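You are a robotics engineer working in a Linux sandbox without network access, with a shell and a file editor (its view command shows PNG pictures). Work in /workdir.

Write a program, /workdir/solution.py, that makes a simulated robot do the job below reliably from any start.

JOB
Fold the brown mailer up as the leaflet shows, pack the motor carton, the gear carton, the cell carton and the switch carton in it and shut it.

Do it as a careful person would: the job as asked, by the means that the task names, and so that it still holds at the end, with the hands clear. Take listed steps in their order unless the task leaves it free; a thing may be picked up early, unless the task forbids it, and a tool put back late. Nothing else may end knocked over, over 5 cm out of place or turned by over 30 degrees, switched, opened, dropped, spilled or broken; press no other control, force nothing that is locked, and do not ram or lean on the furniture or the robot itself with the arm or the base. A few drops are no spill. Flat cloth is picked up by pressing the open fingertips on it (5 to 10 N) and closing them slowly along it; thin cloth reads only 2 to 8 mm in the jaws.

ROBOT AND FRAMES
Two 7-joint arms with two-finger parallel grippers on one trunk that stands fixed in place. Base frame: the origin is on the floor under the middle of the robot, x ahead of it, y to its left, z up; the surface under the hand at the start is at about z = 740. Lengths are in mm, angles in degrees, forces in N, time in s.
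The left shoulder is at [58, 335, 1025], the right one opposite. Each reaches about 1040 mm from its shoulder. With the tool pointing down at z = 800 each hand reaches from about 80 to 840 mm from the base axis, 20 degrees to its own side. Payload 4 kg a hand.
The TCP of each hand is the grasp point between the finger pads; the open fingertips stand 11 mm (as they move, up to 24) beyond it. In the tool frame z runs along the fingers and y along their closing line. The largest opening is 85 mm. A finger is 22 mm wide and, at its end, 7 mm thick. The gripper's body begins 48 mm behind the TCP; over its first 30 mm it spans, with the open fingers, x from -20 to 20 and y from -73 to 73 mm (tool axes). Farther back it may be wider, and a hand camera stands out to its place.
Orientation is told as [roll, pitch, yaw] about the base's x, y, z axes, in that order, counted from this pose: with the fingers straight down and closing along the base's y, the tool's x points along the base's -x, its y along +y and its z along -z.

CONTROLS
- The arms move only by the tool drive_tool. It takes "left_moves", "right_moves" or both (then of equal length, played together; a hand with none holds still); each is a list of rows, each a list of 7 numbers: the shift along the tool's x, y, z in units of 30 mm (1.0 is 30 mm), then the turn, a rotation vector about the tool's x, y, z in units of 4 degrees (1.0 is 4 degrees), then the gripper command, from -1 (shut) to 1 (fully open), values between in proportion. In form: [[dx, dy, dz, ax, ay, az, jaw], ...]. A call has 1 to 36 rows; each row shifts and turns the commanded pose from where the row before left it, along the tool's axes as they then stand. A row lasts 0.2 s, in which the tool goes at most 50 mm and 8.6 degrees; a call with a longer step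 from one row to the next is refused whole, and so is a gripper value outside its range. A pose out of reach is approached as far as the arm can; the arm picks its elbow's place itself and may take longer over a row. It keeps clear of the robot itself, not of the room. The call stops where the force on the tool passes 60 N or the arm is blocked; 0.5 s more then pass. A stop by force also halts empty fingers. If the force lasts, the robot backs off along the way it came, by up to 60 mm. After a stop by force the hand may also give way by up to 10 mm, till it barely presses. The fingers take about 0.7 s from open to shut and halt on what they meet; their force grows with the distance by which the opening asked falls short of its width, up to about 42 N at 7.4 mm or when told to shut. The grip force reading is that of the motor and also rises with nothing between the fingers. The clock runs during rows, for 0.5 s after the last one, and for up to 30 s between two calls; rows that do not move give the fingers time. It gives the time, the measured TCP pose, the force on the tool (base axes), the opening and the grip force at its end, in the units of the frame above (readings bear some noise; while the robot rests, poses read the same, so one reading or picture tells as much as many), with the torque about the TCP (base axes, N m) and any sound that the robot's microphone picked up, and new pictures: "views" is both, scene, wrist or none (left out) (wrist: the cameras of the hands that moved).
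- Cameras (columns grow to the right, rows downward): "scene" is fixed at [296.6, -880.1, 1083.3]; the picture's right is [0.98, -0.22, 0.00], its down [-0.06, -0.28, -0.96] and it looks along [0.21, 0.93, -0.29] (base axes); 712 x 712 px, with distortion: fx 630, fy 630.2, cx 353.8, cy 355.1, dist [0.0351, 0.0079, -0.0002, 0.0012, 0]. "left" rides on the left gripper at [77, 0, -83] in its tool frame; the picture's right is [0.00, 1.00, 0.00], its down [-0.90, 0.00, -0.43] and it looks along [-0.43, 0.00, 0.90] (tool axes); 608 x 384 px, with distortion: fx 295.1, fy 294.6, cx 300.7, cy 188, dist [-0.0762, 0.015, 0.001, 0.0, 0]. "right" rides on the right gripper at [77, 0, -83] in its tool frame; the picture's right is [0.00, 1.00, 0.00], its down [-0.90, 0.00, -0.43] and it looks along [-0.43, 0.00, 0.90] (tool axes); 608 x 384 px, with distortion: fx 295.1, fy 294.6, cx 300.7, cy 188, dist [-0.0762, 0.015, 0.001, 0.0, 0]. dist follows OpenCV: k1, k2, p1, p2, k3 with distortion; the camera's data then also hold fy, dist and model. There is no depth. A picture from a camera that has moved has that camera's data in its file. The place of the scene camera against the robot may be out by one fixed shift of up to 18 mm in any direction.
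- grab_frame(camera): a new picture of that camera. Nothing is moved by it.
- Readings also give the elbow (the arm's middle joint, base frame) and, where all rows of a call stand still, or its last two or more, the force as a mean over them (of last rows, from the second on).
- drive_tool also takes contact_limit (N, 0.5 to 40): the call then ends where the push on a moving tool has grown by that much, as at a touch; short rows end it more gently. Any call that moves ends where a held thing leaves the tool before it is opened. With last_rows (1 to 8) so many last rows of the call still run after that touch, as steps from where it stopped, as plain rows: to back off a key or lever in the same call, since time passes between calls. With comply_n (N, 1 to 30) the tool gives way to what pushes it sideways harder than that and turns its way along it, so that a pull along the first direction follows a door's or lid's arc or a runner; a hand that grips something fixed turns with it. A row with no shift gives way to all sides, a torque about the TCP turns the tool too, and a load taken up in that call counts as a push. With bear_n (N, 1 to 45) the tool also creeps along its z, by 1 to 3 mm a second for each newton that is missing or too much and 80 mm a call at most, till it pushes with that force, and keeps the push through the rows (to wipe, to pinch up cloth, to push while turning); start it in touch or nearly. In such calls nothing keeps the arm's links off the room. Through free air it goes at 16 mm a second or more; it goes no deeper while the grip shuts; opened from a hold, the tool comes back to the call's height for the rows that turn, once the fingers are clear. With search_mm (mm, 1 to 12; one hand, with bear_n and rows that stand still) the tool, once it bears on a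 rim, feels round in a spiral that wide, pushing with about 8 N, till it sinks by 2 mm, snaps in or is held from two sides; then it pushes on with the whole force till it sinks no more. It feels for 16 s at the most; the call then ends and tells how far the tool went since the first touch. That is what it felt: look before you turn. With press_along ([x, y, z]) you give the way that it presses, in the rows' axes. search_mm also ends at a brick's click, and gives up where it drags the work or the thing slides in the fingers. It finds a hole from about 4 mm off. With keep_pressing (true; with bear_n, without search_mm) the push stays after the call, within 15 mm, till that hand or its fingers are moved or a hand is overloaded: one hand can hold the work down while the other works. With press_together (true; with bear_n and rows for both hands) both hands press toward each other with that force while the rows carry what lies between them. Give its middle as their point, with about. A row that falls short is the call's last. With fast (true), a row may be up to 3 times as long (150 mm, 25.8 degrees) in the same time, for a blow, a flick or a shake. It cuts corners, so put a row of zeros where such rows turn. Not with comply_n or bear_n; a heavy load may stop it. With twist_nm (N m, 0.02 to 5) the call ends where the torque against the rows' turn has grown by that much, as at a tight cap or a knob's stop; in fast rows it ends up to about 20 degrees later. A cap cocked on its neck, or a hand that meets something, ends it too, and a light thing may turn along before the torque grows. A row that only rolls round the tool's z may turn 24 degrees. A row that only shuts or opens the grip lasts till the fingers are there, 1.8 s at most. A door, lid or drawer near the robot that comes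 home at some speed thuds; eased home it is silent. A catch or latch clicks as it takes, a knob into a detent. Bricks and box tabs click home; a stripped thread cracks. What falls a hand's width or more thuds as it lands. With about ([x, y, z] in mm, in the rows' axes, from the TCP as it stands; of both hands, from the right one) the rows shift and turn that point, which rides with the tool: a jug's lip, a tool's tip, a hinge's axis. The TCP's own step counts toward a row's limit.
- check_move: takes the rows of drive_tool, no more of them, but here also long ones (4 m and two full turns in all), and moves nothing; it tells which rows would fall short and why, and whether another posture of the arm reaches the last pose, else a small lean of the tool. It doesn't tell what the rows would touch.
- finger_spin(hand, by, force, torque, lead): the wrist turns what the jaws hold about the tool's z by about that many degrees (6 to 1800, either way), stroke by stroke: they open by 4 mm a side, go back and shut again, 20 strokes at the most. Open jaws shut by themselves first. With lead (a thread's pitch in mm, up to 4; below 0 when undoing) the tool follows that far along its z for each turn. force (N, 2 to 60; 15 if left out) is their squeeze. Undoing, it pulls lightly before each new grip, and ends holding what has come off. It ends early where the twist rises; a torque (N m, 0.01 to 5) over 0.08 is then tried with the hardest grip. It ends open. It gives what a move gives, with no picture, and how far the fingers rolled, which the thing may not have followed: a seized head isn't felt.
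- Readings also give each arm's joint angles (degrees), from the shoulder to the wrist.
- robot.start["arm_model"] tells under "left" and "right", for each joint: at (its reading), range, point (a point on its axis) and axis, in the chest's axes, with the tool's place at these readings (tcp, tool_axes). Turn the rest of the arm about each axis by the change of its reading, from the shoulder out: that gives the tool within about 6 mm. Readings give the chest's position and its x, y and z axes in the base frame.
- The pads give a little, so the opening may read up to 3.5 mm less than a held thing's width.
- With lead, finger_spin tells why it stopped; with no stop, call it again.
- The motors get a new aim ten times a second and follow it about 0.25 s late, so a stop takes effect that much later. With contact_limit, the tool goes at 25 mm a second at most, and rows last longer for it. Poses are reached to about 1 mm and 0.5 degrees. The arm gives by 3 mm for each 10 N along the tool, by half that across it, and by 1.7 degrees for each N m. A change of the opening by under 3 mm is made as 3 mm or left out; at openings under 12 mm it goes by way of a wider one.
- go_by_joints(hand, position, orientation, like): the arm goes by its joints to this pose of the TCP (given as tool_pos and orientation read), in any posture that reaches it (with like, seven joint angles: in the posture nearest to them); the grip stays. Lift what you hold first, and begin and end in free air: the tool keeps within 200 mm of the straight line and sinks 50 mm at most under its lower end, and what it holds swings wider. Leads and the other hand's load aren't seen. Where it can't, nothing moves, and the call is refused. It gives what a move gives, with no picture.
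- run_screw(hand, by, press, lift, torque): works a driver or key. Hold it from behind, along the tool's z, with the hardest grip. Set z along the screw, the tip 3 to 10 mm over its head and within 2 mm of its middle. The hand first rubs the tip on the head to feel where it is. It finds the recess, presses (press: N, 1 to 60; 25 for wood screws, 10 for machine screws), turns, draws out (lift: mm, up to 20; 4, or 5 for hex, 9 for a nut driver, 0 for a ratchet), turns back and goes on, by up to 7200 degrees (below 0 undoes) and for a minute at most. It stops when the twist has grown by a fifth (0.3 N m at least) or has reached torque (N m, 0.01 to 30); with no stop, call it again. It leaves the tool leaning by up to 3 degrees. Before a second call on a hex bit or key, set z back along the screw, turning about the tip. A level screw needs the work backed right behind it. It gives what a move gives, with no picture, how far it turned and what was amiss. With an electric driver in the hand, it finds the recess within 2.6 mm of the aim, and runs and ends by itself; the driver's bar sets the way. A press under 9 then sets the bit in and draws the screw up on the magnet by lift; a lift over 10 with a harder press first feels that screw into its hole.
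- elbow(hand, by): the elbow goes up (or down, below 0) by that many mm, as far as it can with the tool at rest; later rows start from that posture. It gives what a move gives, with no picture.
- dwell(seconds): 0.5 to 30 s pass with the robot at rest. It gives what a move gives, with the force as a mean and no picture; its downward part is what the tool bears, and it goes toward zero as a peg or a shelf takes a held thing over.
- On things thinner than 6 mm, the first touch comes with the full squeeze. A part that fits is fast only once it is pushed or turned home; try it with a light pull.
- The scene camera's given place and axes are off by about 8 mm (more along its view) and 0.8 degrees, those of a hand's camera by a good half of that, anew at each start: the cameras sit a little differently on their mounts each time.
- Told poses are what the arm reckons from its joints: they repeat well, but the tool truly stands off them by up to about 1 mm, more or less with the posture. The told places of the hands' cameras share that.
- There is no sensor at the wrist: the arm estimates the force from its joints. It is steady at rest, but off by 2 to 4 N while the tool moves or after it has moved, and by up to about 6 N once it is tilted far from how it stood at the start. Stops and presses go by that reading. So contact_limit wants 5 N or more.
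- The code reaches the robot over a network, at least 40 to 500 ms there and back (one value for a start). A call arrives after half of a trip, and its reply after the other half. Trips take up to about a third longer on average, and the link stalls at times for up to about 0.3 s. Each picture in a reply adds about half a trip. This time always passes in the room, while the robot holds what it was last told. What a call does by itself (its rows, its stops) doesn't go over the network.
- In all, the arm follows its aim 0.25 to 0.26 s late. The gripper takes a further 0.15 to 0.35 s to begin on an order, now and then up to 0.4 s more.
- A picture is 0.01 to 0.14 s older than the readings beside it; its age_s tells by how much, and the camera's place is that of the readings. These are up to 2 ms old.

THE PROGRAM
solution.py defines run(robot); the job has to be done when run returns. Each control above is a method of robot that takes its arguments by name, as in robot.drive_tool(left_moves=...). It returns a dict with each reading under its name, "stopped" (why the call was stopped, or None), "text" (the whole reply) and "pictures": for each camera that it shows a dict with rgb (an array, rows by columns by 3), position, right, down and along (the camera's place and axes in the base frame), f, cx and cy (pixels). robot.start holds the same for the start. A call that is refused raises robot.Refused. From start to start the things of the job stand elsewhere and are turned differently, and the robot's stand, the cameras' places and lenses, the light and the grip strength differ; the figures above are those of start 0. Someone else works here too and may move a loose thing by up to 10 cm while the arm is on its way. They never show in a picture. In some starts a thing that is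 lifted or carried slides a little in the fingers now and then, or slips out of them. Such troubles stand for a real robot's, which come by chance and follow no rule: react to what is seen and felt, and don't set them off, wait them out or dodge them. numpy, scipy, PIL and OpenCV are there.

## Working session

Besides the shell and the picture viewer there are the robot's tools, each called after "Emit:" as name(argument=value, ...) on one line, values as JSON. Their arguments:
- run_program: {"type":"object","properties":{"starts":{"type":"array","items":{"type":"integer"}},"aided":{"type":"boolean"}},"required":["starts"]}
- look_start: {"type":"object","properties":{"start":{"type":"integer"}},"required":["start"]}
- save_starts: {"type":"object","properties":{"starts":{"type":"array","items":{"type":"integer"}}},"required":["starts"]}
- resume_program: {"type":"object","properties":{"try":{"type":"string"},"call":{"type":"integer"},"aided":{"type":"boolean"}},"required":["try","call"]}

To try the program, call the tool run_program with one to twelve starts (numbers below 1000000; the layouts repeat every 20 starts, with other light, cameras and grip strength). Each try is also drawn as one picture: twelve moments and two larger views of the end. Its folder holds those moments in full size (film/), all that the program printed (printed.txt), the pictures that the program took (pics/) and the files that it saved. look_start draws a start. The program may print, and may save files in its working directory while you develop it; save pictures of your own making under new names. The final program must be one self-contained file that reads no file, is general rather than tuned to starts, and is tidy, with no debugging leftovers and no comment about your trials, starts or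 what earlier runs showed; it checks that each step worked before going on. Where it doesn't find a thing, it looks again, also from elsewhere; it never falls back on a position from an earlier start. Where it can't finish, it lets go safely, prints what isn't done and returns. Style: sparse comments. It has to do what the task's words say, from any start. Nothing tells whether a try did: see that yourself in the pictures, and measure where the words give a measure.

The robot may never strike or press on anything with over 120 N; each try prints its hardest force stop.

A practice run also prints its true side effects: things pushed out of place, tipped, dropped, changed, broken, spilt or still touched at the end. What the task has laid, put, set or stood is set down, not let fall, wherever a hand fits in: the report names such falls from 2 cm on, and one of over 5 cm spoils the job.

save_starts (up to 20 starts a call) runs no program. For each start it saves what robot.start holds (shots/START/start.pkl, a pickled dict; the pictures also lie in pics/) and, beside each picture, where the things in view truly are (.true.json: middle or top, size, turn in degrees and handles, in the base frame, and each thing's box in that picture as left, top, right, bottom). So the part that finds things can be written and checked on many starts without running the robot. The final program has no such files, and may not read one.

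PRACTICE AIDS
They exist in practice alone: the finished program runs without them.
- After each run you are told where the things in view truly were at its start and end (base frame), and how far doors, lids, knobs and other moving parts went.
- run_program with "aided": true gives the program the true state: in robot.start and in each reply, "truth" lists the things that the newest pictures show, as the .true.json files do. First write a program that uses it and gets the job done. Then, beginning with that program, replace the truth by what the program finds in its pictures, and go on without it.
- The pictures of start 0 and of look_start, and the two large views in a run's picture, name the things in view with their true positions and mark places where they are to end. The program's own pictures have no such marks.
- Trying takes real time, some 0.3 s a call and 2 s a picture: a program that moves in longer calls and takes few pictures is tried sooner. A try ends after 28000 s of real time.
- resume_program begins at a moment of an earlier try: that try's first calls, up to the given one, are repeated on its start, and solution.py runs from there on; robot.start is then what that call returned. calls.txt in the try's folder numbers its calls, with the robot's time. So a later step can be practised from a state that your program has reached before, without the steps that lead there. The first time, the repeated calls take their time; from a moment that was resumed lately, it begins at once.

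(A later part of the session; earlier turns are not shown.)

```bash
cd /workdir && cat st.py
```

```text
# Poses and looks

HINGE, LID, TUCK = A(0, 56.5, 1.4), A(0, 56.5, 59.6), A(0, 56.5, 169.3)
FRONT, BACK = ('wall', -1), ('wall', 1)


def ray(a):
    return A(0, -cs(a)[0], cs(a)[1])


def slope(a):
    return ray(90 - a)


def wall_tool(h, phi, lean=0):
    """Fingers along a front wall that stands at phi, camera to the middle."""
    return rx(90 - phi) @ ry(h * lean) @ axes((0, 0, -1), (-h, 0, 0))


def side_tool(h, tilt, ahead=0):
    """Camera to the front, wrist leaning to the hand's own side and swung to the front."""
    return rz(-h * ahead) @ ry(h * tilt) @ axes((0, 0, -1), (0, -1, 0))


def parked(h):
    return A(310 * h, -20, 320), wall_tool(h, 90), 0


def park(b, *hands):
    for h in hands:
        b.swing(h, b.home, parked(h))


def lookout(R, aim, far=400):
    return A(*aim) - R @ A(77 - 0.23 * far, 0, 0.97 * far - 83), R, 0


def side_views(b, F, hands=HAND, far=400):
    """Parked hands lean in for a picture each of what lies at F."""
    E = Frame(*F.o[:2], -90)
    b.go({h: E(lookout(wall_tool(h, 90, 30), (20 * h, 10, 30), far)) for h in hands})
    views = [b.view(h) for h in hands]
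    b.go({h: b.home(parked(h)) for h in hands})
    return views


def front_views(b, F):
    for h in HAND:
        b.swing(h, Frame(*F.o[:2], -90), lookout(side_tool(h, 0), (120 * h, 0, 0), 430), 6)
    views = [b.view(h) for h in HAND]
    park(b, *HAND)
    return views


def look(b, m):
    if not (m.see(side_views(b, m.F)) or m.see(front_views(b, b.home)) or m.see(side_views(b, b.home, far=480))):
        raise Failed('the mailer is not found in the shape it should have')


def seek(b, names):
    """Rough frames of these cartons."""
    found = {}
    for u, v in ((0, 0), (0, 130), (0, -110), (-170, 0), (60, 0)):
        b.go({h: b.home(shifted(parked(h), u * h, v, 0)) for h in HAND})
        for view in [b.view(h) for h in HAND]:
            for name in names:
                C, misfit = find_carton(view, name)
                if misfit < found.get(name, (None, 3))[1]:
                    found[name] = C, misfit
        if len(found) == len(names):
            b.go({h: b.home(parked(h)) for h in HAND})
            return {name: C for name, (C, _) in found.items()}
    raise Failed('not found: the carton of the ' + ', '.join(set(names) - set(found)))


def survey(b):
    """Chooses the place of work between the trays, finds the blank, and learns the cameras' errors from it."""
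    park(b, *HAND)
    cartons = seek(b, CARTONS)
    ys = sorted(C.o[1] for C in cartons.values())
    middle = sum(max(zip(ys, ys[1:]), key=np.diff)) / 2
    b.home = Frame(490, np.clip(np.clip(middle, -45, 75), middle - 45, middle + 45), -90)
    m = Mailer(b.home)
    for _ in range(3):
        views = side_views(b, m.F) + front_views(b, m.F)
        m.F = b.home
        m.search(views, 260, 180)
        if m.fit(views, calibrate=True) > 0.7:
            return m, cartons
        m.F = b.home
        for error in b.camera_error.values():
            error[:] = 0
    raise Failed('the blank is not found')


def press(b, F, h, P, *drag, force=25):
    b.go(h, F(shifted(P, 0, 0, 40), P))
    b.go(h, WAIT * 2 + F(*[shifted(P, u, v, 0) for u, v in drag]) + WAIT,
         bear_n=force, press_along=(-P[1][2]).tolist(), keep_pressing=True)


def on_front(h, phi, w=0, lean=10):
    return tip(A(h * 58, -56.5, 1.4) + 26 * ray(phi), wall_tool(h, phi, lean), w)


def hold_front(b, F, h, phi):
    P = on_front(h, phi, 45 if phi == 90 else 60)
    b.swing(h, F, backed(P, 110), -5)
    b.go(h, F(backed(P, 55)))
    b.go(h, F(P, on_front(h, phi)) + WAIT * 3, v=20)
    b.check_grip(h, 'the front wall', 1.5, 5)


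def leave_front(b, F, h, phi):
    P = on_front(h, phi, 30 if phi == 90 else 50)
    clear = tip((140 * h, -75, 150), wall_tool(h, 90), 30)
    b.go(h, F(on_front(h, phi), P) + WAIT * 2 + F(backed(P, 50), backed(P, 70), clear))


# Front and back wall

def on_arc(h, a, phi, sink=0, w=0):
    """Holding the front wall at phi while the floor stands at a about the back crease."""
    return shifted(on_front(h, phi, w, 0), *(A(0, 113, 0) + (113 - sink) * ray(a)))


def presser(h, back):
    return tip((30 * h, 98, 9), ry(20 * h) @ rx(-back) @ axes((0, 0, -1), (0, 1, 0)))


def lift_front(b, m, h):
    """The other hand bears on the back wall. Hand h lifts the front edge by friction till the floor stays up,
    then gets a finger under it and pinches the front wall."""
    def edge(a, r, z=0):
        return tip(HINGE + A(h * 32, 0, z) + r * ray(a), wall_tool(h, 85), 60, (0, -1, 0))

    def under(a, r, w):
        return tip(HINGE + A(h * 58, 0, 0) + r * ray(a) - 29 * ray(80), wall_tool(h, 80), w, (0, -1, 0))

    B = presser(-h, 4)
    for _ in range(3):
        F = m.F
        b.go({h: F(edge(0, 178, 130)), -h: F(shifted(B, -45 * h, 0, 120))})
        if not m.see([b.view(g) for g in HAND]):
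            raise Failed('the blank is no longer under the hands')
        if m.F.near(F, 8, 3):
            break
    F = m.F
    b.go({h: F(edge(0, 178, 30)), -h: F(shifted(B, 0, 0, 40))})
    press(b, F, -h, B, (0, -6))
    m.expect({FRONT: 25, BACK: 0})
    b.go(h, F(edge(0, 178, 5), edge(0, 178, -3.2)) + WAIT + F(edge(0, 163, -3.2)) + WAIT, v=9)
    b.go(h, F(*[edge(a, 163 + a / 40, -1) for a in (2, 6, 12, 20, 30, 40, 50, 60, 70, 78)]), v=31)
    b.go(h, F(edge(76, 195), edge(55, 215), shifted(under(22, 196, 85), 0, 0, 50), under(22, 196, 85)))
    b.go(h, F(under(30, 170, 85), under(40, 169, 70), under(50, 169, 48), under(58, 169, 30), under(64, 169, 16),
              on_arc(h, 62, 77)) + WAIT * 3, v=10)
    b.check_grip(h, 'the front wall', 1.5, 5)
    b.go(h, F(on_arc(h, 48, 72), on_arc(h, 32, 68)), v=25)
    b.go(-h, b.by(-h, 0, 0, 30) + b.by(-h, 0, 0, 100) + b.home(shifted(parked(-h), 0, 0, -60)))


def crease_walls(b, m):
    """Carries the blank by its front wall, folds the floor over the back crease and lays it down at home."""
    h = 1 if m.F.yaw > -118 else -1
    lift_front(b, m, h)
    yaw, B, held = -90 - 35 * h, presser(-h, 15), on_arc(h, 32, 68)
    x, y, _ = A(np.clip(m.F.place((0, 60, 0))[0] - 20, 400, 450), b.home.o[1], 0) - rz(yaw) @ A(0, 45, 0)
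    G = Frame(x, y, yaw)

    def arc(*rows):
        return [on_arc(h, *row) for row in rows]

    b.go(h, [E(shifted(held, 0, 0, 40))[0] for E in m.F.toward(G, 7)] + G(held), v=30, turn=6)
    m.F = G
    b.check_grip(h, 'the front wall', 1.5, 5)
    b.go(-h, G(shifted(presser(-h, 0), -60 * h, 0, 120)))
    press(b, G, -h, B)
    b.go(h, G(*arc((48, 72), (60, 76), (70, 80, 1), (78, 87, 2), (86, 95, 3))))
    b.go(-h, G(shifted(B, 0, 10, 20), shifted(presser(-h, 0), -110 * h, 10, 160)))
    b.go(h, G(*arc((95, 98, 3), (105, 102, 3), (115, 107, 3), (125, 112, 2), (135, 117, 1), (146, 122))))
    m.expect({FRONT: 65, BACK: 72, 'lid': 0})
    park(b, -h)
    b.wait(2)
    b.go(h, G(*arc((130, 112), (115, 100, -2), (100, 90, -6), (82, 82, -14)))
         + [E(on_arc(h, 82, 82, -14))[0] for E in G.toward(b.home, 3)]
         + b.home(*arc((70, 80, -4), (55, 78), (40, 78), (25, 80), (12, 84), (0, 90), (0, 108))))
    m.F = b.home
    b.check_grip(h, 'the front wall', 1.5, 5)
    b.wait(4)
    leave_front(b, b.home, h, 76)
    park(b, h)


# Ears and side walls

def ear_path(h, e):
    way = []
    for t in np.linspace(0, 145, 9):
        c, s = cs(t)
        n, R = A(h * s, e * c, 0), side_tool(h, 45, 8 + 17 * t / 145 if e > 0 else 0)
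        reach = max(-n @ R @ (x, y, z) for x in (-11, 11) for y, z in ((-7, 0), (7, 0), (-13, -6), (13, -6)))
        way.append(tip(A(85 * h, 56.5 * e, 24) + 36 * A(h * c, -e * s, 0) + (1.4 + reach) * n, R))
    return way


def fold_ears(b, F, h):
    P, Q = ear_path(h, 1), ear_path(h, -1)
    b.swing(h, F, shifted(P[0], 70 * h, 10, 130), 6)
    b.go(h, F(shifted(P[0], 55 * h, 16, 20), shifted(P[0], 35 * h, 16, 0), shifted(P[0], 0, 14, 0)))
    b.go(h, F(*P) + WAIT * 3, v=15)
    b.go(h, F(shifted(P[-1], 25 * h, -5, 10), shifted(P[-1], 75 * h, -25, 45),
              shifted(Q[0], 35 * h, -14, 45), shifted(Q[0], 0, -12, 0)))
    b.go(h, F(*Q) + WAIT * 3, v=15)
    b.go(h, F(shifted(Q[-1], 25 * h, 5, 10), shifted(Q[-1], 75 * h, 5, 50), shifted(Q[-1], 130 * h, 20, 105)))


def under_side(h, *rows):
    return [tip((h * u, 0, z), side_tool(h, tilt), w, (-h, 0, 0)) for u, z, tilt, w in rows]


def crease_side(b, m, h):
    """Hand h folds its side's ears in, gets under the side while the other tips the box, and creases it."""
    F, hold = m.F, on_front(-h, 80)

    def tipped(a):
        return turned(hold, ry(-a * h), (-88 * h, 0, 0))

    hold_front(b, F, -h, 76)
    b.go(-h, F(on_front(-h, 93)))
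    m.expect({('ear', 1, h): 75, ('ear', -1, h): 80})
    fold_ears(b, F, h)
    m.expect({('outer', h): 42})
    b.go({-h: F(hold, tipped(17)), h: F(*under_side(h, (230, 130, 45, 0)))})
    b.go(h, F(*under_side(h, (226, 32, 45, 0), (211, 22, 45, 0), (196, 22, 45, 0))))
    b.go({-h: F(tipped(9), shifted(hold, 0, 0, -1)), h: F(*under_side(h, (196, 22, 45, 0), (176, 36, 51, 0)))}, turn=3)
    b.go(h, F(*under_side(h, (152, 57, 55, 0), (130, 70, 56, 0), (106, 74, 58, 0), (81, 72, 59, 0))) + WAIT * 18, v=12)
    b.go(h, F(*under_side(h, (130, 68, 56, 0), (165, 52, 55, 0), (215, 57, 50, 0), (235, 140, 45, 0))))
    leave_front(b, F, -h, 76)
    park(b, *HAND)


def on_side(h, u=85, z=22, w=0):
    return tip((h * u, 10, z), axes((0, *cs(-55)), (0, 1, 0)), w)


def leave_side(b, F, h, P):
    b.go(h, F(P) + WAIT * 2 + F(shifted(P, 0, -25, 75), shifted(P, 70 * h, -50, 130)))


def square(b, F, h):
    """Hand h drags the back wall upright by its ear and bears on both ears; the other clamps the far ears' tips."""
    hold_front(b, F, -h, 76)
    b.go(-h, F(on_front(-h, 93)))
    P = tip((92 * h, 21, 66), wall_tool(h, 90, 6), 64)
    b.swing(h, F, shifted(P, 40 * h, -20, 100), -5)
    b.go(h, F(shifted(P, 0, -8, 40)))
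    press(b, F, h, P, (-4 * h, -8), (-7 * h, -17), (-7 * h, -27), (-7 * h, -23), force=14)
    P = on_front(-h, 93, 50)
    b.go(-h, F(P) + WAIT * 2 + F(shifted(backed(P, 45), 0, -10, 0), shifted(backed(P, 80), -60 * h, -20, 30)))
    P = on_side(-h, 88, w=34)
    b.swing(-h, F, shifted(P, -30 * h, -50, 130), -5)
    b.go(-h, F(shifted(P, 0, -25, 70), P))
    b.go(-h, F(on_side(-h, w=20), on_side(-h)) + WAIT * 3, v=5)
    b.go(h, b.by(h, 0, 0, 20) + b.by(h, *F.M @ (60 * h, -30, 100)))
    b.check_grip(-h, 'the pair of ears', 1.5, 7)


def roll(b, m, h):
    """Raises the outer wall, rolls the inner one over the ears between the open jaws, and snaps its tabs home."""
    def over(tilt, w, u=92, z=30):
        return tip((h * u, 0, z), side_tool(h, tilt), w, (h, 0, 0))

    def deep(z, tilt, w):
        return tip(A(h * 90, 0, z + 36) + 36 * side_tool(h, tilt)[:, 2], side_tool(h, tilt), w, (h, 0, 0))

    F = m.F
    m.expect({('outer', h): 90, ('top', h): 86, ('inner', h): 94})
    b.swing(h, F, under_side(h, (225, 150, 45, 0))[0], 6)
    b.go(h, F(*under_side(h, (225, 60, 50, 0), (205, 42, 51, 0), (176, 40, 51, 0))))
    b.go(h, F(*under_side(h, (152, 57, 55, 0), (130, 72, 56, 22), (110, 80, 58, 42), (88, 82, 59, 50))) + WAIT, v=10)
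    b.go(h, F(over(58, 50), over(47, 50), over(38, 46), over(30, 42), over(22, 37), over(12, 33), over(2, 27),
              over(-2, 31, 91, 14)), v=10, turn=4)
    b.go(h, F(deep(15, 1, 23), deep(17, 2, 15)) + WAIT * 2, v=2)
    b.go(h, F(deep(15, -5, 15), deep(13, -8, 15), deep(12, -11, 15), deep(11, -14, 15), deep(11, -16, 15)), turn=0.8)
    P = tip((h * 84.7, 0, 16), side_tool(h, 0), 40)
    b.go(h, F(deep(12, -10, 30), P, shifted(P, 0, 0, 65)))
    P = tip((h * 84.7, 0, 67), side_tool(h, 0))
    b.go(h, F(shifted(P, 0, 0, 15)) + WAIT * 2)
    press(b, F, h, P, force=20)
    b.go(h, F(shifted(P, 0, 0, 20), shifted(P, 90 * h, -30, 110)))


def lock_first(b, m, h):
    F = m.F
    square(b, F, h)
    m.expect({FRONT: 89, BACK: 89, ('ear', 1, h): 90, ('ear', -1, h): 90})
    roll(b, m, h)
    leave_side(b, F, -h, on_side(-h, 87, w=28))
    park(b, *HAND)


def lock_second(b, m, h):
    F, P = m.F, on_side(-h, 84.7, 17, 45)
    b.swing(-h, F, shifted(P, -30 * h, -50, 120), -5)
    b.go(-h, F(shifted(P, 0, -25, 60), P, on_side(-h, 84.7, 17)) + WAIT * 2, v=20)
    b.check_grip(-h, 'the finished side', 7, 12)
    m.expect({('ear', 1, h): 90, ('ear', -1, h): 90})
    roll(b, m, h)
    leave_side(b, F, -h, on_side(-h, 84.7, 17, 40))
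    park(b, *HAND)


# Cartons

SLOTS = dict(motor=(-22, 21, -32), gear=(22, 24, 32), cell=(0, -27, 0), switch=(0, 22, 0))  # set down at, pushed by


def grip_frame(C, F, h, across):
    """Of the carton's two frames in which the jaws close along x, the one that suits the arm and clears the lid."""
    shoulder = A(58, -335 * h, C.o[2])
    radial = np.degrees(np.arctan2(*(C.o - shoulder)[1::-1])) - 90
    least = (h * (radial - C.yaw - 90 * across) + 10) % 180 - 10

    def rated(turn):
        K = Frame(*C.o[:2], radial - h * turn, C.o[2])
        reach = np.linalg.norm(K.place((0, -106 * across, 0)) - shoulder)
        u, v, _ = F.local(K.place((0, -120, 0)))
        return max(abs(reach - 490) - 150, 0) + max(abs(turn - 112) - 97, 0) / 4 + 300 * (abs(u) < 160 and -85 < v < 105), K

    return min(rated(least), rated(least + 180), key=lambda pair: pair[0])[1]


def pack(b, m, name, C):
    h, across = 1 if C.o[1] < b.home.o[1] else -1, name != 'cell'
    (u, v, push), w, R = SLOTS[name], CARTONS[name][across], rx(20 * across) @ side_tool(h, 0)

    def grasp(x, y, z, opening=0):
        return shifted(tip((0, 2 * across, 7 + across), R, w), x, y, z, w=opening)

    K = grip_frame(C, m.F, h, across)
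    b.swing(h, K, grasp(0, 0, 120), 6)
    for z in (120, 40, 40, 40):
        b.go(h, K(grasp(0, 0, z, w + 26)))
        C, misfit = find_carton(b.view(h), name)
        if misfit > 3:
            raise Failed(f'the {name} carton is no longer under the hand')
        K, before = Frame(*C.o[:2], K.yaw + (C.yaw + 90 * across - K.yaw + 90) % 180 - 90, C.o[2]), K
        if z < 100 and K.near(before, 5, 5):
            break
    b.go(h, K(grasp(0, 0, 35, w + 26)))
    if not b.go(h, K(grasp(0, 0, 0, w + 26)), contact_limit=10):
        raise Failed(f'the fingers touched something at the {name} carton')
    b.go(h, K(grasp(0, 0, 0)) + WAIT * 4)
    b.check_grip(h, f'the {name} carton', w - 4, w + 3)
    side = Frame(*m.F.place((280 * h, -10, 0))[:2], m.F.yaw - 20 * h)
    b.go(h, K(grasp(0, 0, 45)) + [E(grasp(0, 0, 45))[0] for E in K.toward(side, 5, (0, 0, 0))], v=35)
    b.check_grip(h, f'the {name} carton', w - 4, w + 3)
    b.view(h)
    if not m.see(side_views(b, m.F, [-h])):
        raise Failed('the box is not found')
    F = m.F
    b.go(h, F(grasp(200 * h, -10, 85), grasp(u, -10, 85), grasp(u, v, 75)), v=35)
    b.check_grip(h, f'the {name} carton', w - 4, w + 3)
    b.view(h)
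    b.go(h, F(grasp(u, v, 2)), contact_limit=10)
    if F.local(b.measured(h)[0] - grasp(0, 0, 0)[0] @ F.M.T)[2] > 10:
        raise Failed(f'the {name} carton does not go down')
    b.go(h, F(grasp(u, v, 2.5, w + 5)) + WAIT * 4 + F(grasp(u, v, 26, w + 5)), v=12)
    if push:
        def behind(gap, z):
            return tip((u - np.sign(push) * (w / 2 + 13 + gap), v + 2, z), R)

        b.go(h, F(behind(5, 42)) + WAIT * 2 + F(behind(5, 11)), v=15)
        b.go(h, F(behind(-abs(push), 11), behind(3 - abs(push), 14)), v=7)
    b.go(h, b.by(h, 0, 0, 40) + F(grasp(u / 2, 0, 125)))
    b.view(h)
    b.go(h, side(grasp(0, 0, 150)))
    park(b, h)


# Lid

def on_wing(h, a, w=0):
    return turned(tip((106 * h, 56.5, 128), wall_tool(h, 90, 25), w), rz(-h * a), (77.2 * h, 56.5, 0))


def take_wing(b, F, h):
    P = on_wing(h, 0, 50)
    b.swing(h, F, shifted(backed(P, 100), 0, -10, 0), -5)
    b.go(h, F(backed(P, 60), P, on_wing(h, 0)) + WAIT * 3, v=20)
    b.check_grip(h, 'the wing', 1.5, 5)


def crease_tuck(b, m):
    def bent(a, w=0):
        return turned(shifted(P, 0, 0, 0, w=w), rx(a), TUCK)

    F, P = m.F, tip((48, 56.5, 194), wall_tool(1, 90, 86) @ rz(180))
    b.swing(1, F, shifted(backed(P, 90), 0, 0, 20), -5)
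    b.go(1, F(backed(P, 55, 50), backed(P, 0, 50), P) + WAIT * 3, v=20)
    b.check_grip(1, 'the tuck flap', 1.5, 5)
    m.expect({'tuck': 30})
    b.go(1, F(*[bent(a) for a in range(15, 91, 15)]) + WAIT * 5, turn=6)
    Q = bent(40, 30)
    b.go(1, F(bent(65), bent(42), Q) + WAIT * 2 + F(backed(Q, 60), shifted(backed(Q, 100), 0, 20, 30)), turn=6)


def crease_flaps(b, m):
    """Bends the tuck flap while the front wall is held, then each wing while the other one is held."""
    F = m.F
    hold_front(b, F, -1, 90)
    crease_tuck(b, m)
    take_wing(b, F, 1)
    leave_front(b, F, -1, 90)
    take_wing(b, F, -1)
    for h in HAND:
        m.expect({('wing', h): 60})
        b.go(h, F(*[on_wing(h, a) for a in range(15, 121, 15)]) + WAIT * 7, turn=6)
        b.go(h, F(*[on_wing(h, a) for a in (100, 80, 60)]))
    for h in HAND:
        P = on_wing(h, 60, 26)
        b.go(h, F(P) + WAIT * 2 + F(backed(P, 60), shifted(backed(P, 70), 90 * h, 20, 10)), v=25)
    park(b, *HAND)


def astride(h, lid, out, r, off=0):
    """Open jaws over the edge between the lid and a wing: the inner fingertip bears on the lid, r from its crease."""
    lead = min(45, 82 - lid)
    p = LID + r * slope(lid) + (1.4 + 11 * cs(lead)[1] + off) * slope(lid - 90) + A(h * (52.6 + out), 0, 0)
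    return tip(p, rx(lid + lead - 90) @ side_tool(h, 42) @ rz(180), 35, (-h, 0, 0))


def wings_in(b, m):
    """Both hands squeeze the wings in at their roots and lower the lid till the side walls hold them."""
    def both(*rows):
        return {h: F(*[astride(h, *row) for row in rows]) for h in HAND}

    F = m.F
    for h in HAND:
        b.swing(h, F, shifted(astride(h, 15, 70, 100, 50), 0, 0, 50), 6)
    b.go(both((0, 50, 100, 12), (0, 16, 100, 4)))
    b.go(both((0, 8, 99, 2), (0, -6, 98, 1), (0, -6, 95)), v=4)
    m.expect({'lid': 46, ('wing', 1): 88, ('wing', -1): 88})
    b.go(both((10, -6, 94), (20, -6, 94), (33, -6, 94), (42, -6, 93), (50, -5, 91), (60, -1, 91), (70, 1, 92)), v=8)
    b.wait(6)
    b.go(both((66, 3, 94), (55, 6, 94), (45, 10, 94), (45, 70, 94, 50)), v=12)
    b.go({h: b.by(h, *F.M @ (60 * h, 0, 60)) for h in HAND})
    park(b, *HAND)


def tuck_in(b, m):
    """The left hand backs the box; the right one curls the tuck flap behind the front wall and presses the lid home."""
    def fork(lid, tuck, r, tilt):
        p = LID + 109.7 * slope(lid) + r * slope(lid + tuck) + 1.4 * slope(lid + tuck - 90)
        return tip(p, wall_tool(1, 90 - tilt) @ rz(180), 45, (0, -1, 0))

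    F, B, P = m.F, tip((0, 65.5, 42), rx(-20) @ wall_tool(-1, 90, 25) @ rz(180)), fork(50, 25, 34, 5)
    b.swing(-1, F, shifted(B, -40, 30, 110), 6)
    b.go(-1, F(shifted(B, 0, 22, 40), shifted(B, 0, 15, 0), B), v=25)
    b.swing(1, F, shifted(P, 0, 0, 80), -5)
    b.go(1, F(shifted(P, 0, 0, 30)))
    m.expect({'lid': 89, 'tuck': 91})
    b.go(1, F(*[fork(*row) for row in ((52, 30, 34, 5), (54, 45, 33, 5), (54, 60, 33, 6), (54, 80, 32, 8), (54, 100, 31, 10),
                                       (54, 116, 30, 12), (59, 116, 28, 12), (64, 116, 26, 12), (68, 112, 23, 12),
                                       (73, 105, 19, 12))]), v=6)
    b.go(1, b.by(1, *F.M @ (0, -10, 10)) + b.by(1, 0, 0, 60))
    P = tip((0, -35, 58), wall_tool(1, 90) @ rz(180))
    b.go(1, F(shifted(P, 0, 0, 75), shifted(P, 0, 0, 45)) + WAIT * 2)
    b.go(1, F(P), contact_limit=20)
    b.wait(4)
    b.go({1: b.by(1, 0, 0, 60) + b.by(1, *F.M @ (120, 0, 130)), -1: F(shifted(B, 0, 15, 0), shifted(B, -90, 30, 130))})
    park(b, *HAND)


# The job

def withdraw(b):
    """Lets go with both hands and parks them."""
    b.sync(HAND)
    b.go({h: b.by(h, 0, 0, 0, w=min(b.width(h) + 20, 85)) + WAIT * 3 + [backed(b.pose[h], 50, min(b.width(h) + 20, 85))]
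          for h in HAND}, v=20)
    b.go({h: b.by(h, 0, 0, max(TABLE + 260 - b.pose[h][0][2], 0)) for h in HAND})
    park(b, *HAND)


def step(b, m, what, action, *arguments, done, tries=2):
    """Repeats an action till the look after it shows it done."""
    for _ in range(tries):
        try:
            action(b, m, *arguments)
        except Failed as why:
            print(f'{what}: {why}')
            withdraw(b)
        look(b, m)
        if done(m.angles):
            return
    raise Failed(what)


def run(robot):
    b = Bot(robot)
    try:
        m, cartons = survey(b)
        step(b, m, 'raising the front and back walls', crease_walls, done=lambda a: a[FRONT] > 40 and a[BACK] > 55)
        for h in (-1, 1):
            step(b, m, 'folding the ears and a side', crease_side, h, done=lambda a: a['outer', h] > 20)
        for h, lock in ((1, lock_first), (-1, lock_second)):
            step(b, m, 'locking a side', lock, h, done=lambda a: a['outer', h] > 83)
            m.expect({('outer', h): 90, ('top', h): 86, ('inner', h): 94, FRONT: 89.5, BACK: 89.5,
                      ('ear', 1, h): 90, ('ear', -1, h): 90}, loose=False)
        for name in CARTONS:
            step(b, m, f'packing the {name} carton', pack, name, cartons[name], done=lambda a: True)
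        step(b, m, 'bending the flaps', crease_flaps, done=lambda a: min(a['wing', 1], a['wing', -1]) > 40)
        step(b, m, 'putting the wings in', wings_in, done=lambda a: a['lid'] > 35)
        step(b, m, 'shutting the lid', tuck_in, done=lambda a: a['lid'] > 83)
    except Failed as why:
        print('Not done:', why)
```

```bash
cd /workdir && cat dev.py mk.sh res.sh lg.py rp.py mont.py pr.sh; ls; ls runs 2>/dev/null | tail -20
```

```text
# ---- dev only ----
import pickle, sys, time
np.set_printoptions(precision=1, suppress=True, linewidth=200)
USE_TRUTH, TRIES, STOP_AFTER = True, 1, None
T, DEV = {}, dict(calls=0, n=0, stage='survey', fresh=set())
NAMES = {FRONT: 'front wall', BACK: 'back wall', 'lid': 'lid', 'tuck': 'tuck flap'}
for _h, _s in HAND.items():
    NAMES.update({('wing', _h): _s + ' lid wing', ('ear', 1, _h): _s + ' back ear', ('ear', -1, _h): _s + ' front ear', ('outer', _h): _s + ' outer wall', ('top', _h): _s + ' wall top', ('inner', _h): _s + ' inner wall'})
def short(k): return ''.join(w[0] for w in NAMES[k].split())
def things(r):
    t = r.get('truth')
    return {x['name'].replace('brown mailer ', ''): x for x in (t['things'] if isinstance(t, dict) else t or [])}
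def where():
    f = sys._getframe(2)
    while f.f_code.co_name in ('call', 'send', 'go', 'swing', 'view', '_view', 'wait', 'press', '<listcomp>', 'park', 'side_views'): f = f.f_back
    return '%s:%d' % (f.f_code.co_name, f.f_lineno)
_call, _oview, _see, _fit, _step, _find = Bot.call, Bot.view, Mailer.see, Mailer.fit, step, find_carton
def _ncall(b, control, **k):
    DEV['calls'] += 1; DEV['b'] = b
    b.last = {k_: v for k_, v in b.last.items() if k_ != 'truth'}
    r = _call(b, control, **k); T.update(things(r))
    heard = re.findall('heard.*', r['text'])
    if heard: print('  SOUND', DEV['calls'], where(), heard)
    if r['stopped'] and 'left the tool' not in r['stopped']: print('  STOP', DEV['calls'], where(), r['stopped'][:80])
    DEV.setdefault('log', []).append((DEV['calls'], where(), r['clock'], r['stopped'], {h: (b.measured(h)[0], b.pose[h][0], r[HAND[h] + '_ft_force'], b.width(h), r[HAND[h] + '_joint angles'], r[HAND[h] + '_elbow']) for h in HAND}))
    return r
Bot.call = _ncall
def _view(b, h):
    v = _oview(b, h); DEV['n'] += 1; v.truth = things(b.last); v.name = 'v%03d' % DEV['n']
    pickle.dump(dict(picture={k: x for k, x in v.picture.items() if k != 'rgb'}, h=h, hands=[(*b.measured(g), b.width(g)) for g in HAND], truth=v.truth, stage=DEV['stage'], at=where(), call=DEV['calls'], error=v.error.copy()), open(v.name + '.pkl', 'wb'))
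    cv2.imwrite(v.name + '.png', v.rgb[..., ::-1])
    return v
Bot.view = _view
def _nfit(m, views, calibrate=False):
    DEV['agree'] = _fit(m, views, calibrate)
    if calibrate: report(m, views, None)
    return DEV['agree']
Mailer.fit = _nfit
def report(m, views, before):
    t = {k: x for v in views for k, x in v.truth.items()}; M = t.get('brown mailer'); out = ''
    pickle.dump(dict(views=[v.name for v in views], before=before, stage=DEV['stage']), open('s%s.pkl' % views[0].name[1:], 'wb'))
    if M:
        yaw = m.F.yaw + (M['yaw'] - m.F.yaw + 180) % 360 - 180
        out = 'err %s %.1f tilt %s' % (m.F.o[:2] - M['centre'][:2], m.F.yaw - yaw, M.get('tilt'))
    print(' ', views[0].name, '%.0f %.0f %.1f' % (*m.F.o[:2], m.F.yaw), 'ag %.2f' % DEV['agree'], out, ' '.join('%s=%.0f' % (short(k), m.angles[k]) + ('/%.0f' % t[NAMES[k]]['now'] if NAMES[k] in t else '') for k in m.loose))
    if M and USE_TRUTH and (DEV['agree'] < 0.6 or not m.F.near(Frame(*M['centre'][:2], yaw), 2.5, 1.5)):
        print('   (truth used)'); m.F = Frame(*M['centre'][:2], yaw)
    if M and USE_TRUTH and before:
        m.angles.update({k: t[NAMES[k]]['now'] for k in m.loose if NAMES[k] in t}); return True
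def _nsee(m, views):
    before = (m.F.o, m.F.yaw, dict(m.angles), list(m.loose))
    ok = _see(m, views)
    return report(m, views, before) or ok
Mailer.see = _nsee
def find_carton(view, name, *a, **k):
    C, misfit = _find(view, name, *a, **k); t = getattr(view, 'truth', {}).get(name + ' carton')
    if C and (misfit < 3 or t) and DEV['stage'] != 'survey':
        print(' ', view.name, name, C.o[:2].round(), 'mf %.1f' % misfit, *([C.o[:2] - t['centre'][:2], round((C.yaw - t['yaw'] + 90) % 180 - 90)] if t else []))
    return C, misfit
class Enough(Exception): pass
def step(b, m, what, action, *arguments, done, tries=2):
    DEV['k'] = DEV.get('k', 0) + 1
    if DEV['k'] < RESUME.get('k', 0): return
    if DEV['k'] == RESUME.get('k'):
        m.F, m.angles, m.loose = Frame(*RESUME['F']), defaultdict(float, RESUME['angles']), RESUME['loose']
    DEV['stage'] = action.__name__ + ''.join(str(a) for a in arguments[:1])
    pickle.dump(dict(k=DEV['k'], call=DEV['calls'], F=(*map(float, m.F.o[:2]), float(m.F.yaw)), angles={k: float(v) for k, v in m.angles.items()}, loose=m.loose, home=float(b.home.o[1]), errors={h: e.tolist() for h, e in b.camera_error.items()},
                     cartons={k: (*map(float, C.o[:2]), float(C.yaw), 744) for k, C in DEV['cartons'].items()}, arm={k: b.robot.start[k] for k in ('arm_model', 'chest position')}), open('state%02d.pkl' % DEV['k'], 'wb'))
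    print('#%d' % DEV['k'], DEV['stage'], 'call', DEV['calls'], 't', b.last['clock'])
    _step(b, m, what, action, *arguments, done=done, tries=TRIES or tries)
    if action.__name__ == 'pack' and T: print('  ', *['%s %s %d' % (k, m.F.local(T[k + ' carton']['centre']).round(), T[k + ' carton']['yaw']) for k in CARTONS if k + ' carton' in T and np.abs(m.F.local(T[k + ' carton']['centre'])).max() < 150])
    if DEV['k'] == STOP_AFTER: raise Enough
_survey, _run, RESUME = survey, run, {}
def survey(b):
    if RESUME:
        b.home = Frame(490, RESUME['home'], -90); DEV['calls'] = RESUME['call']; DEV['n'] = 500
        for h in HAND: b.camera_error[h][:] = RESUME['errors'][h]
        out = Mailer(Frame(*RESUME['F'])), {k: Frame(*v) for k, v in RESUME['cartons'].items()}
    else:
        out = _survey(b); print('  home', b.home.o[1].round(), *b.camera_error.values())
    DEV['cartons'] = out[1]
    return out
def run(robot):
    for k, v in RESUME.get('arm', {}).items(): robot.start.setdefault(k, v)
    try: _run(robot)
    except Enough: pass
    finally:
        print('end t', DEV['b'].last['clock'], 'calls', DEV['calls'], 'clicks', DEV['b'].clicks); pickle.dump(DEV['log'], open('log.pkl', 'wb'))
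#!/bin/bash
# mk.sh [python statements appended to the dev build]   |   mk.sh final
cd /workdir
if [ "$1" = final ]; then cat core.py vis.py st.py > solution.py; else cat core.py vis.py st.py dev.py > solution.py; for s in "$@"; do echo "$s" >> solution.py; done; fi
python3 -m py_compile solution.py
#!/bin/bash
# res.sh RUNDIR K [statements] : build that resumes at step K of that run; prints the call number
cd /workdir; d=$1; k=$2; shift; shift
S=$(python3 -c "
import pickle,sys
s=pickle.load(open('runs/$d/state%02d.pkl'%$k,'rb')); print('RESUME =',s); print('call',s['call'],file=sys.stderr)")
./mk.sh "$S" "$@"
import sys,pickle,glob,numpy as np
# lg.py RUNDIR from to [q]
L=pickle.load(open(glob.glob(f'runs/{sys.argv[1]}*/log.pkl')[0],'rb')); a,b=map(int,sys.argv[2:4]); f=lambda v:' '.join('%.0f'%x for x in v); last={}
for n,at,t,why,H in L:
    if a<=n<=b:
        s=f'{n} {at} t{t:.0f}'
        for h,(p,c,F,w,q,el) in H.items():
            if h in last and np.allclose(last[h],np.r_[c,w],atol=.4) and np.linalg.norm(F)<5: continue
            s+=f" |{'R' if h>0 else 'L'} {f(p)}"+(f' e[{f(p-c)}]' if 'go_by' not in at and 2<np.linalg.norm(p-c)<70 else '')+(f' F[{f(F)}]' if np.linalg.norm(F)>3 else '')+f' w{w:.1f}'+(f' q[{f(q)}] el{el[1]:.0f}' if len(sys.argv)>4 else '')
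        print(s,(why or '')[:60])
    last={h:np.r_[v[1],v[3]] for h,v in H.items()}
import sys,pickle,glob,os,time
exec(''.join(open('/workdir/'+f).read() for f in('core.py','vis.py','st.py')))
np.set_printoptions(precision=1,suppress=True,linewidth=200)
exec(open('/workdir/dev.py').read().split('def where')[0])
def load(d,name):
    P=pickle.load(open(f'{d}/{name}.pkl','rb')); P['picture']['rgb']=cv2.imread(f'{d}/{name}.png')[...,::-1].copy()
    v=View(P['picture'],P['error'],P['hands']); v.truth=P['truth']; v.meta=P; v.name=name; return v
def replay(d,s):
    S=pickle.load(open(f'{d}/{s}.pkl','rb')); V=[load(d,n) for n in S['views']]
    if S['before'] is None:
        E={v.meta['h']:np.zeros(6) for v in V}
        for v in V: v.error=E[v.meta['h']]
        m=Mailer(Frame(490,0,-90)); m.search(V,260,180); return m,V,m.fit(V,True),S
    o,yaw,ang,loose=S['before']; m=Mailer(Frame(*o[:2],yaw)); m.angles.update(ang); m.loose=loose
    ag=[]; f=m.fit; m.fit=lambda *a:(ag.append(f(*a)),ag[-1])[1]; m.see(V); return m,V,ag[-1],S
def line(m,V,ag):
    t={k:x for v in V for k,x in v.truth.items()}; M=t.get('brown mailer'); out=''
    if M: out='err %s %.1f'%(m.F.o[:2]-M['centre'][:2],(m.F.yaw-M['yaw']+180)%360-180)
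    return 'ag %.2f %s '%(ag,out)+' '.join('%s=%.0f'%(short(k),m.angles[k])+('/%.0f'%t[NAMES[k]]['now'] if NAMES[k] in t else '') for k in m.loose)
def draw(m,V):
    out=[]
    for v in V:
        im=v.rgb.copy(); im[v.free==0]//=2; W,q,n,c=v.edges(m.F,panels(m.angles),3); X=v.project(W@m.F.place(np.vstack(panels(m.angles)))); g=np.abs(((X-q)*n).sum(1))
        cv2.drawContours(im,cv2.findContours(v.cover(m.F,panels(m.angles)),cv2.RETR_LIST,cv2.CHAIN_APPROX_NONE)[0],-1,(0,0,255),1)
        for p,e in zip(q,g): cv2.circle(im,p.round().astype(int).tolist(),1,(0,255,0) if e<1.5 else (255,0,0),-1)
        out.append(im)
    if len(out)%2: out.append(out[0]*0)
    return np.vstack([np.hstack(out[i:i+2]) for i in range(0,len(out),2)])
if __name__=='__main__':
    ims=[]
    for a in sys.argv[1:]:
        r,s=a.split('/')
        for f in sorted(glob.glob(f'/workdir/runs/{r}*/s{s}.pkl')):
            if 'state' in f: continue
            d=os.path.dirname(f); m,V,ag,S=replay(d,os.path.basename(f)[:-4]); print(f[14:-4],S['stage'],line(m,V,ag))
            if len(ims)<3: ims.append(draw(m,V))
    cv2.imwrite('/workdir/w/m.png',np.vstack(ims)[...,::-1])
import sys,glob,os
from PIL import Image,ImageDraw
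# usage: mont.py run cols [crop l,t,r,b|-] [scale] names...
run=sorted(glob.glob(f'runs/{sys.argv[1]}*'))[-1]; cols=int(sys.argv[2]); crop=sys.argv[3]; sc=float(sys.argv[4]); ims=[]
for n in sys.argv[5:]:
    for f in sorted(glob.glob(f'{run}/{n}.png')):
        im=Image.open(f).convert('RGB')
        if crop!='-' and im.size[1]!=384: im=im.crop(tuple(map(int,crop.split(','))))
        s=sc if im.size[1]!=384 or crop=='-' else 1
        im=im.resize((int(im.size[0]*s),int(im.size[1]*s)),Image.LANCZOS); ImageDraw.Draw(im).text((3,3),os.path.basename(f)[:-4],fill=(255,255,0)); ims.append(im)
w=max(i.size[0] for i in ims);h=max(i.size[1] for i in ims)
W=Image.new('RGB',(w*min(cols,len(ims)),h*((len(ims)+cols-1)//cols)))
for k,i in enumerate(ims): W.paste(i,((k%cols)*w,(k//cols)*h))
W.save('w/m.png'); print(run,len(ims),W.size)
#!/bin/bash
# pr.sh RUN : compact print of a run's log
cat runs/$1_*/printed.txt | sed -e 's/ q \[.*\] el/ el/' -e 's/\.0\b//g' -e 's/  */ /g' | cut -c1-${2:-150}
__pycache__
chk.py
core.py
dev.py
lg.py
lib.py
lib2.py
mk.sh
mock.py
mont.py
old
pics
pr.sh
res.sh
rp.py
runs
shots
solution.py
st.py
start0
vis.py
w
018_start10
019_start14
020_start14
021_start14
022_start14
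023_start14
024_start14
025_start14
026_start14
027_start14
028_start14
029_start14
030_start14
031_start14
032_start27
032_start29
032_start34
033_start27
033_start29
033_start34
```

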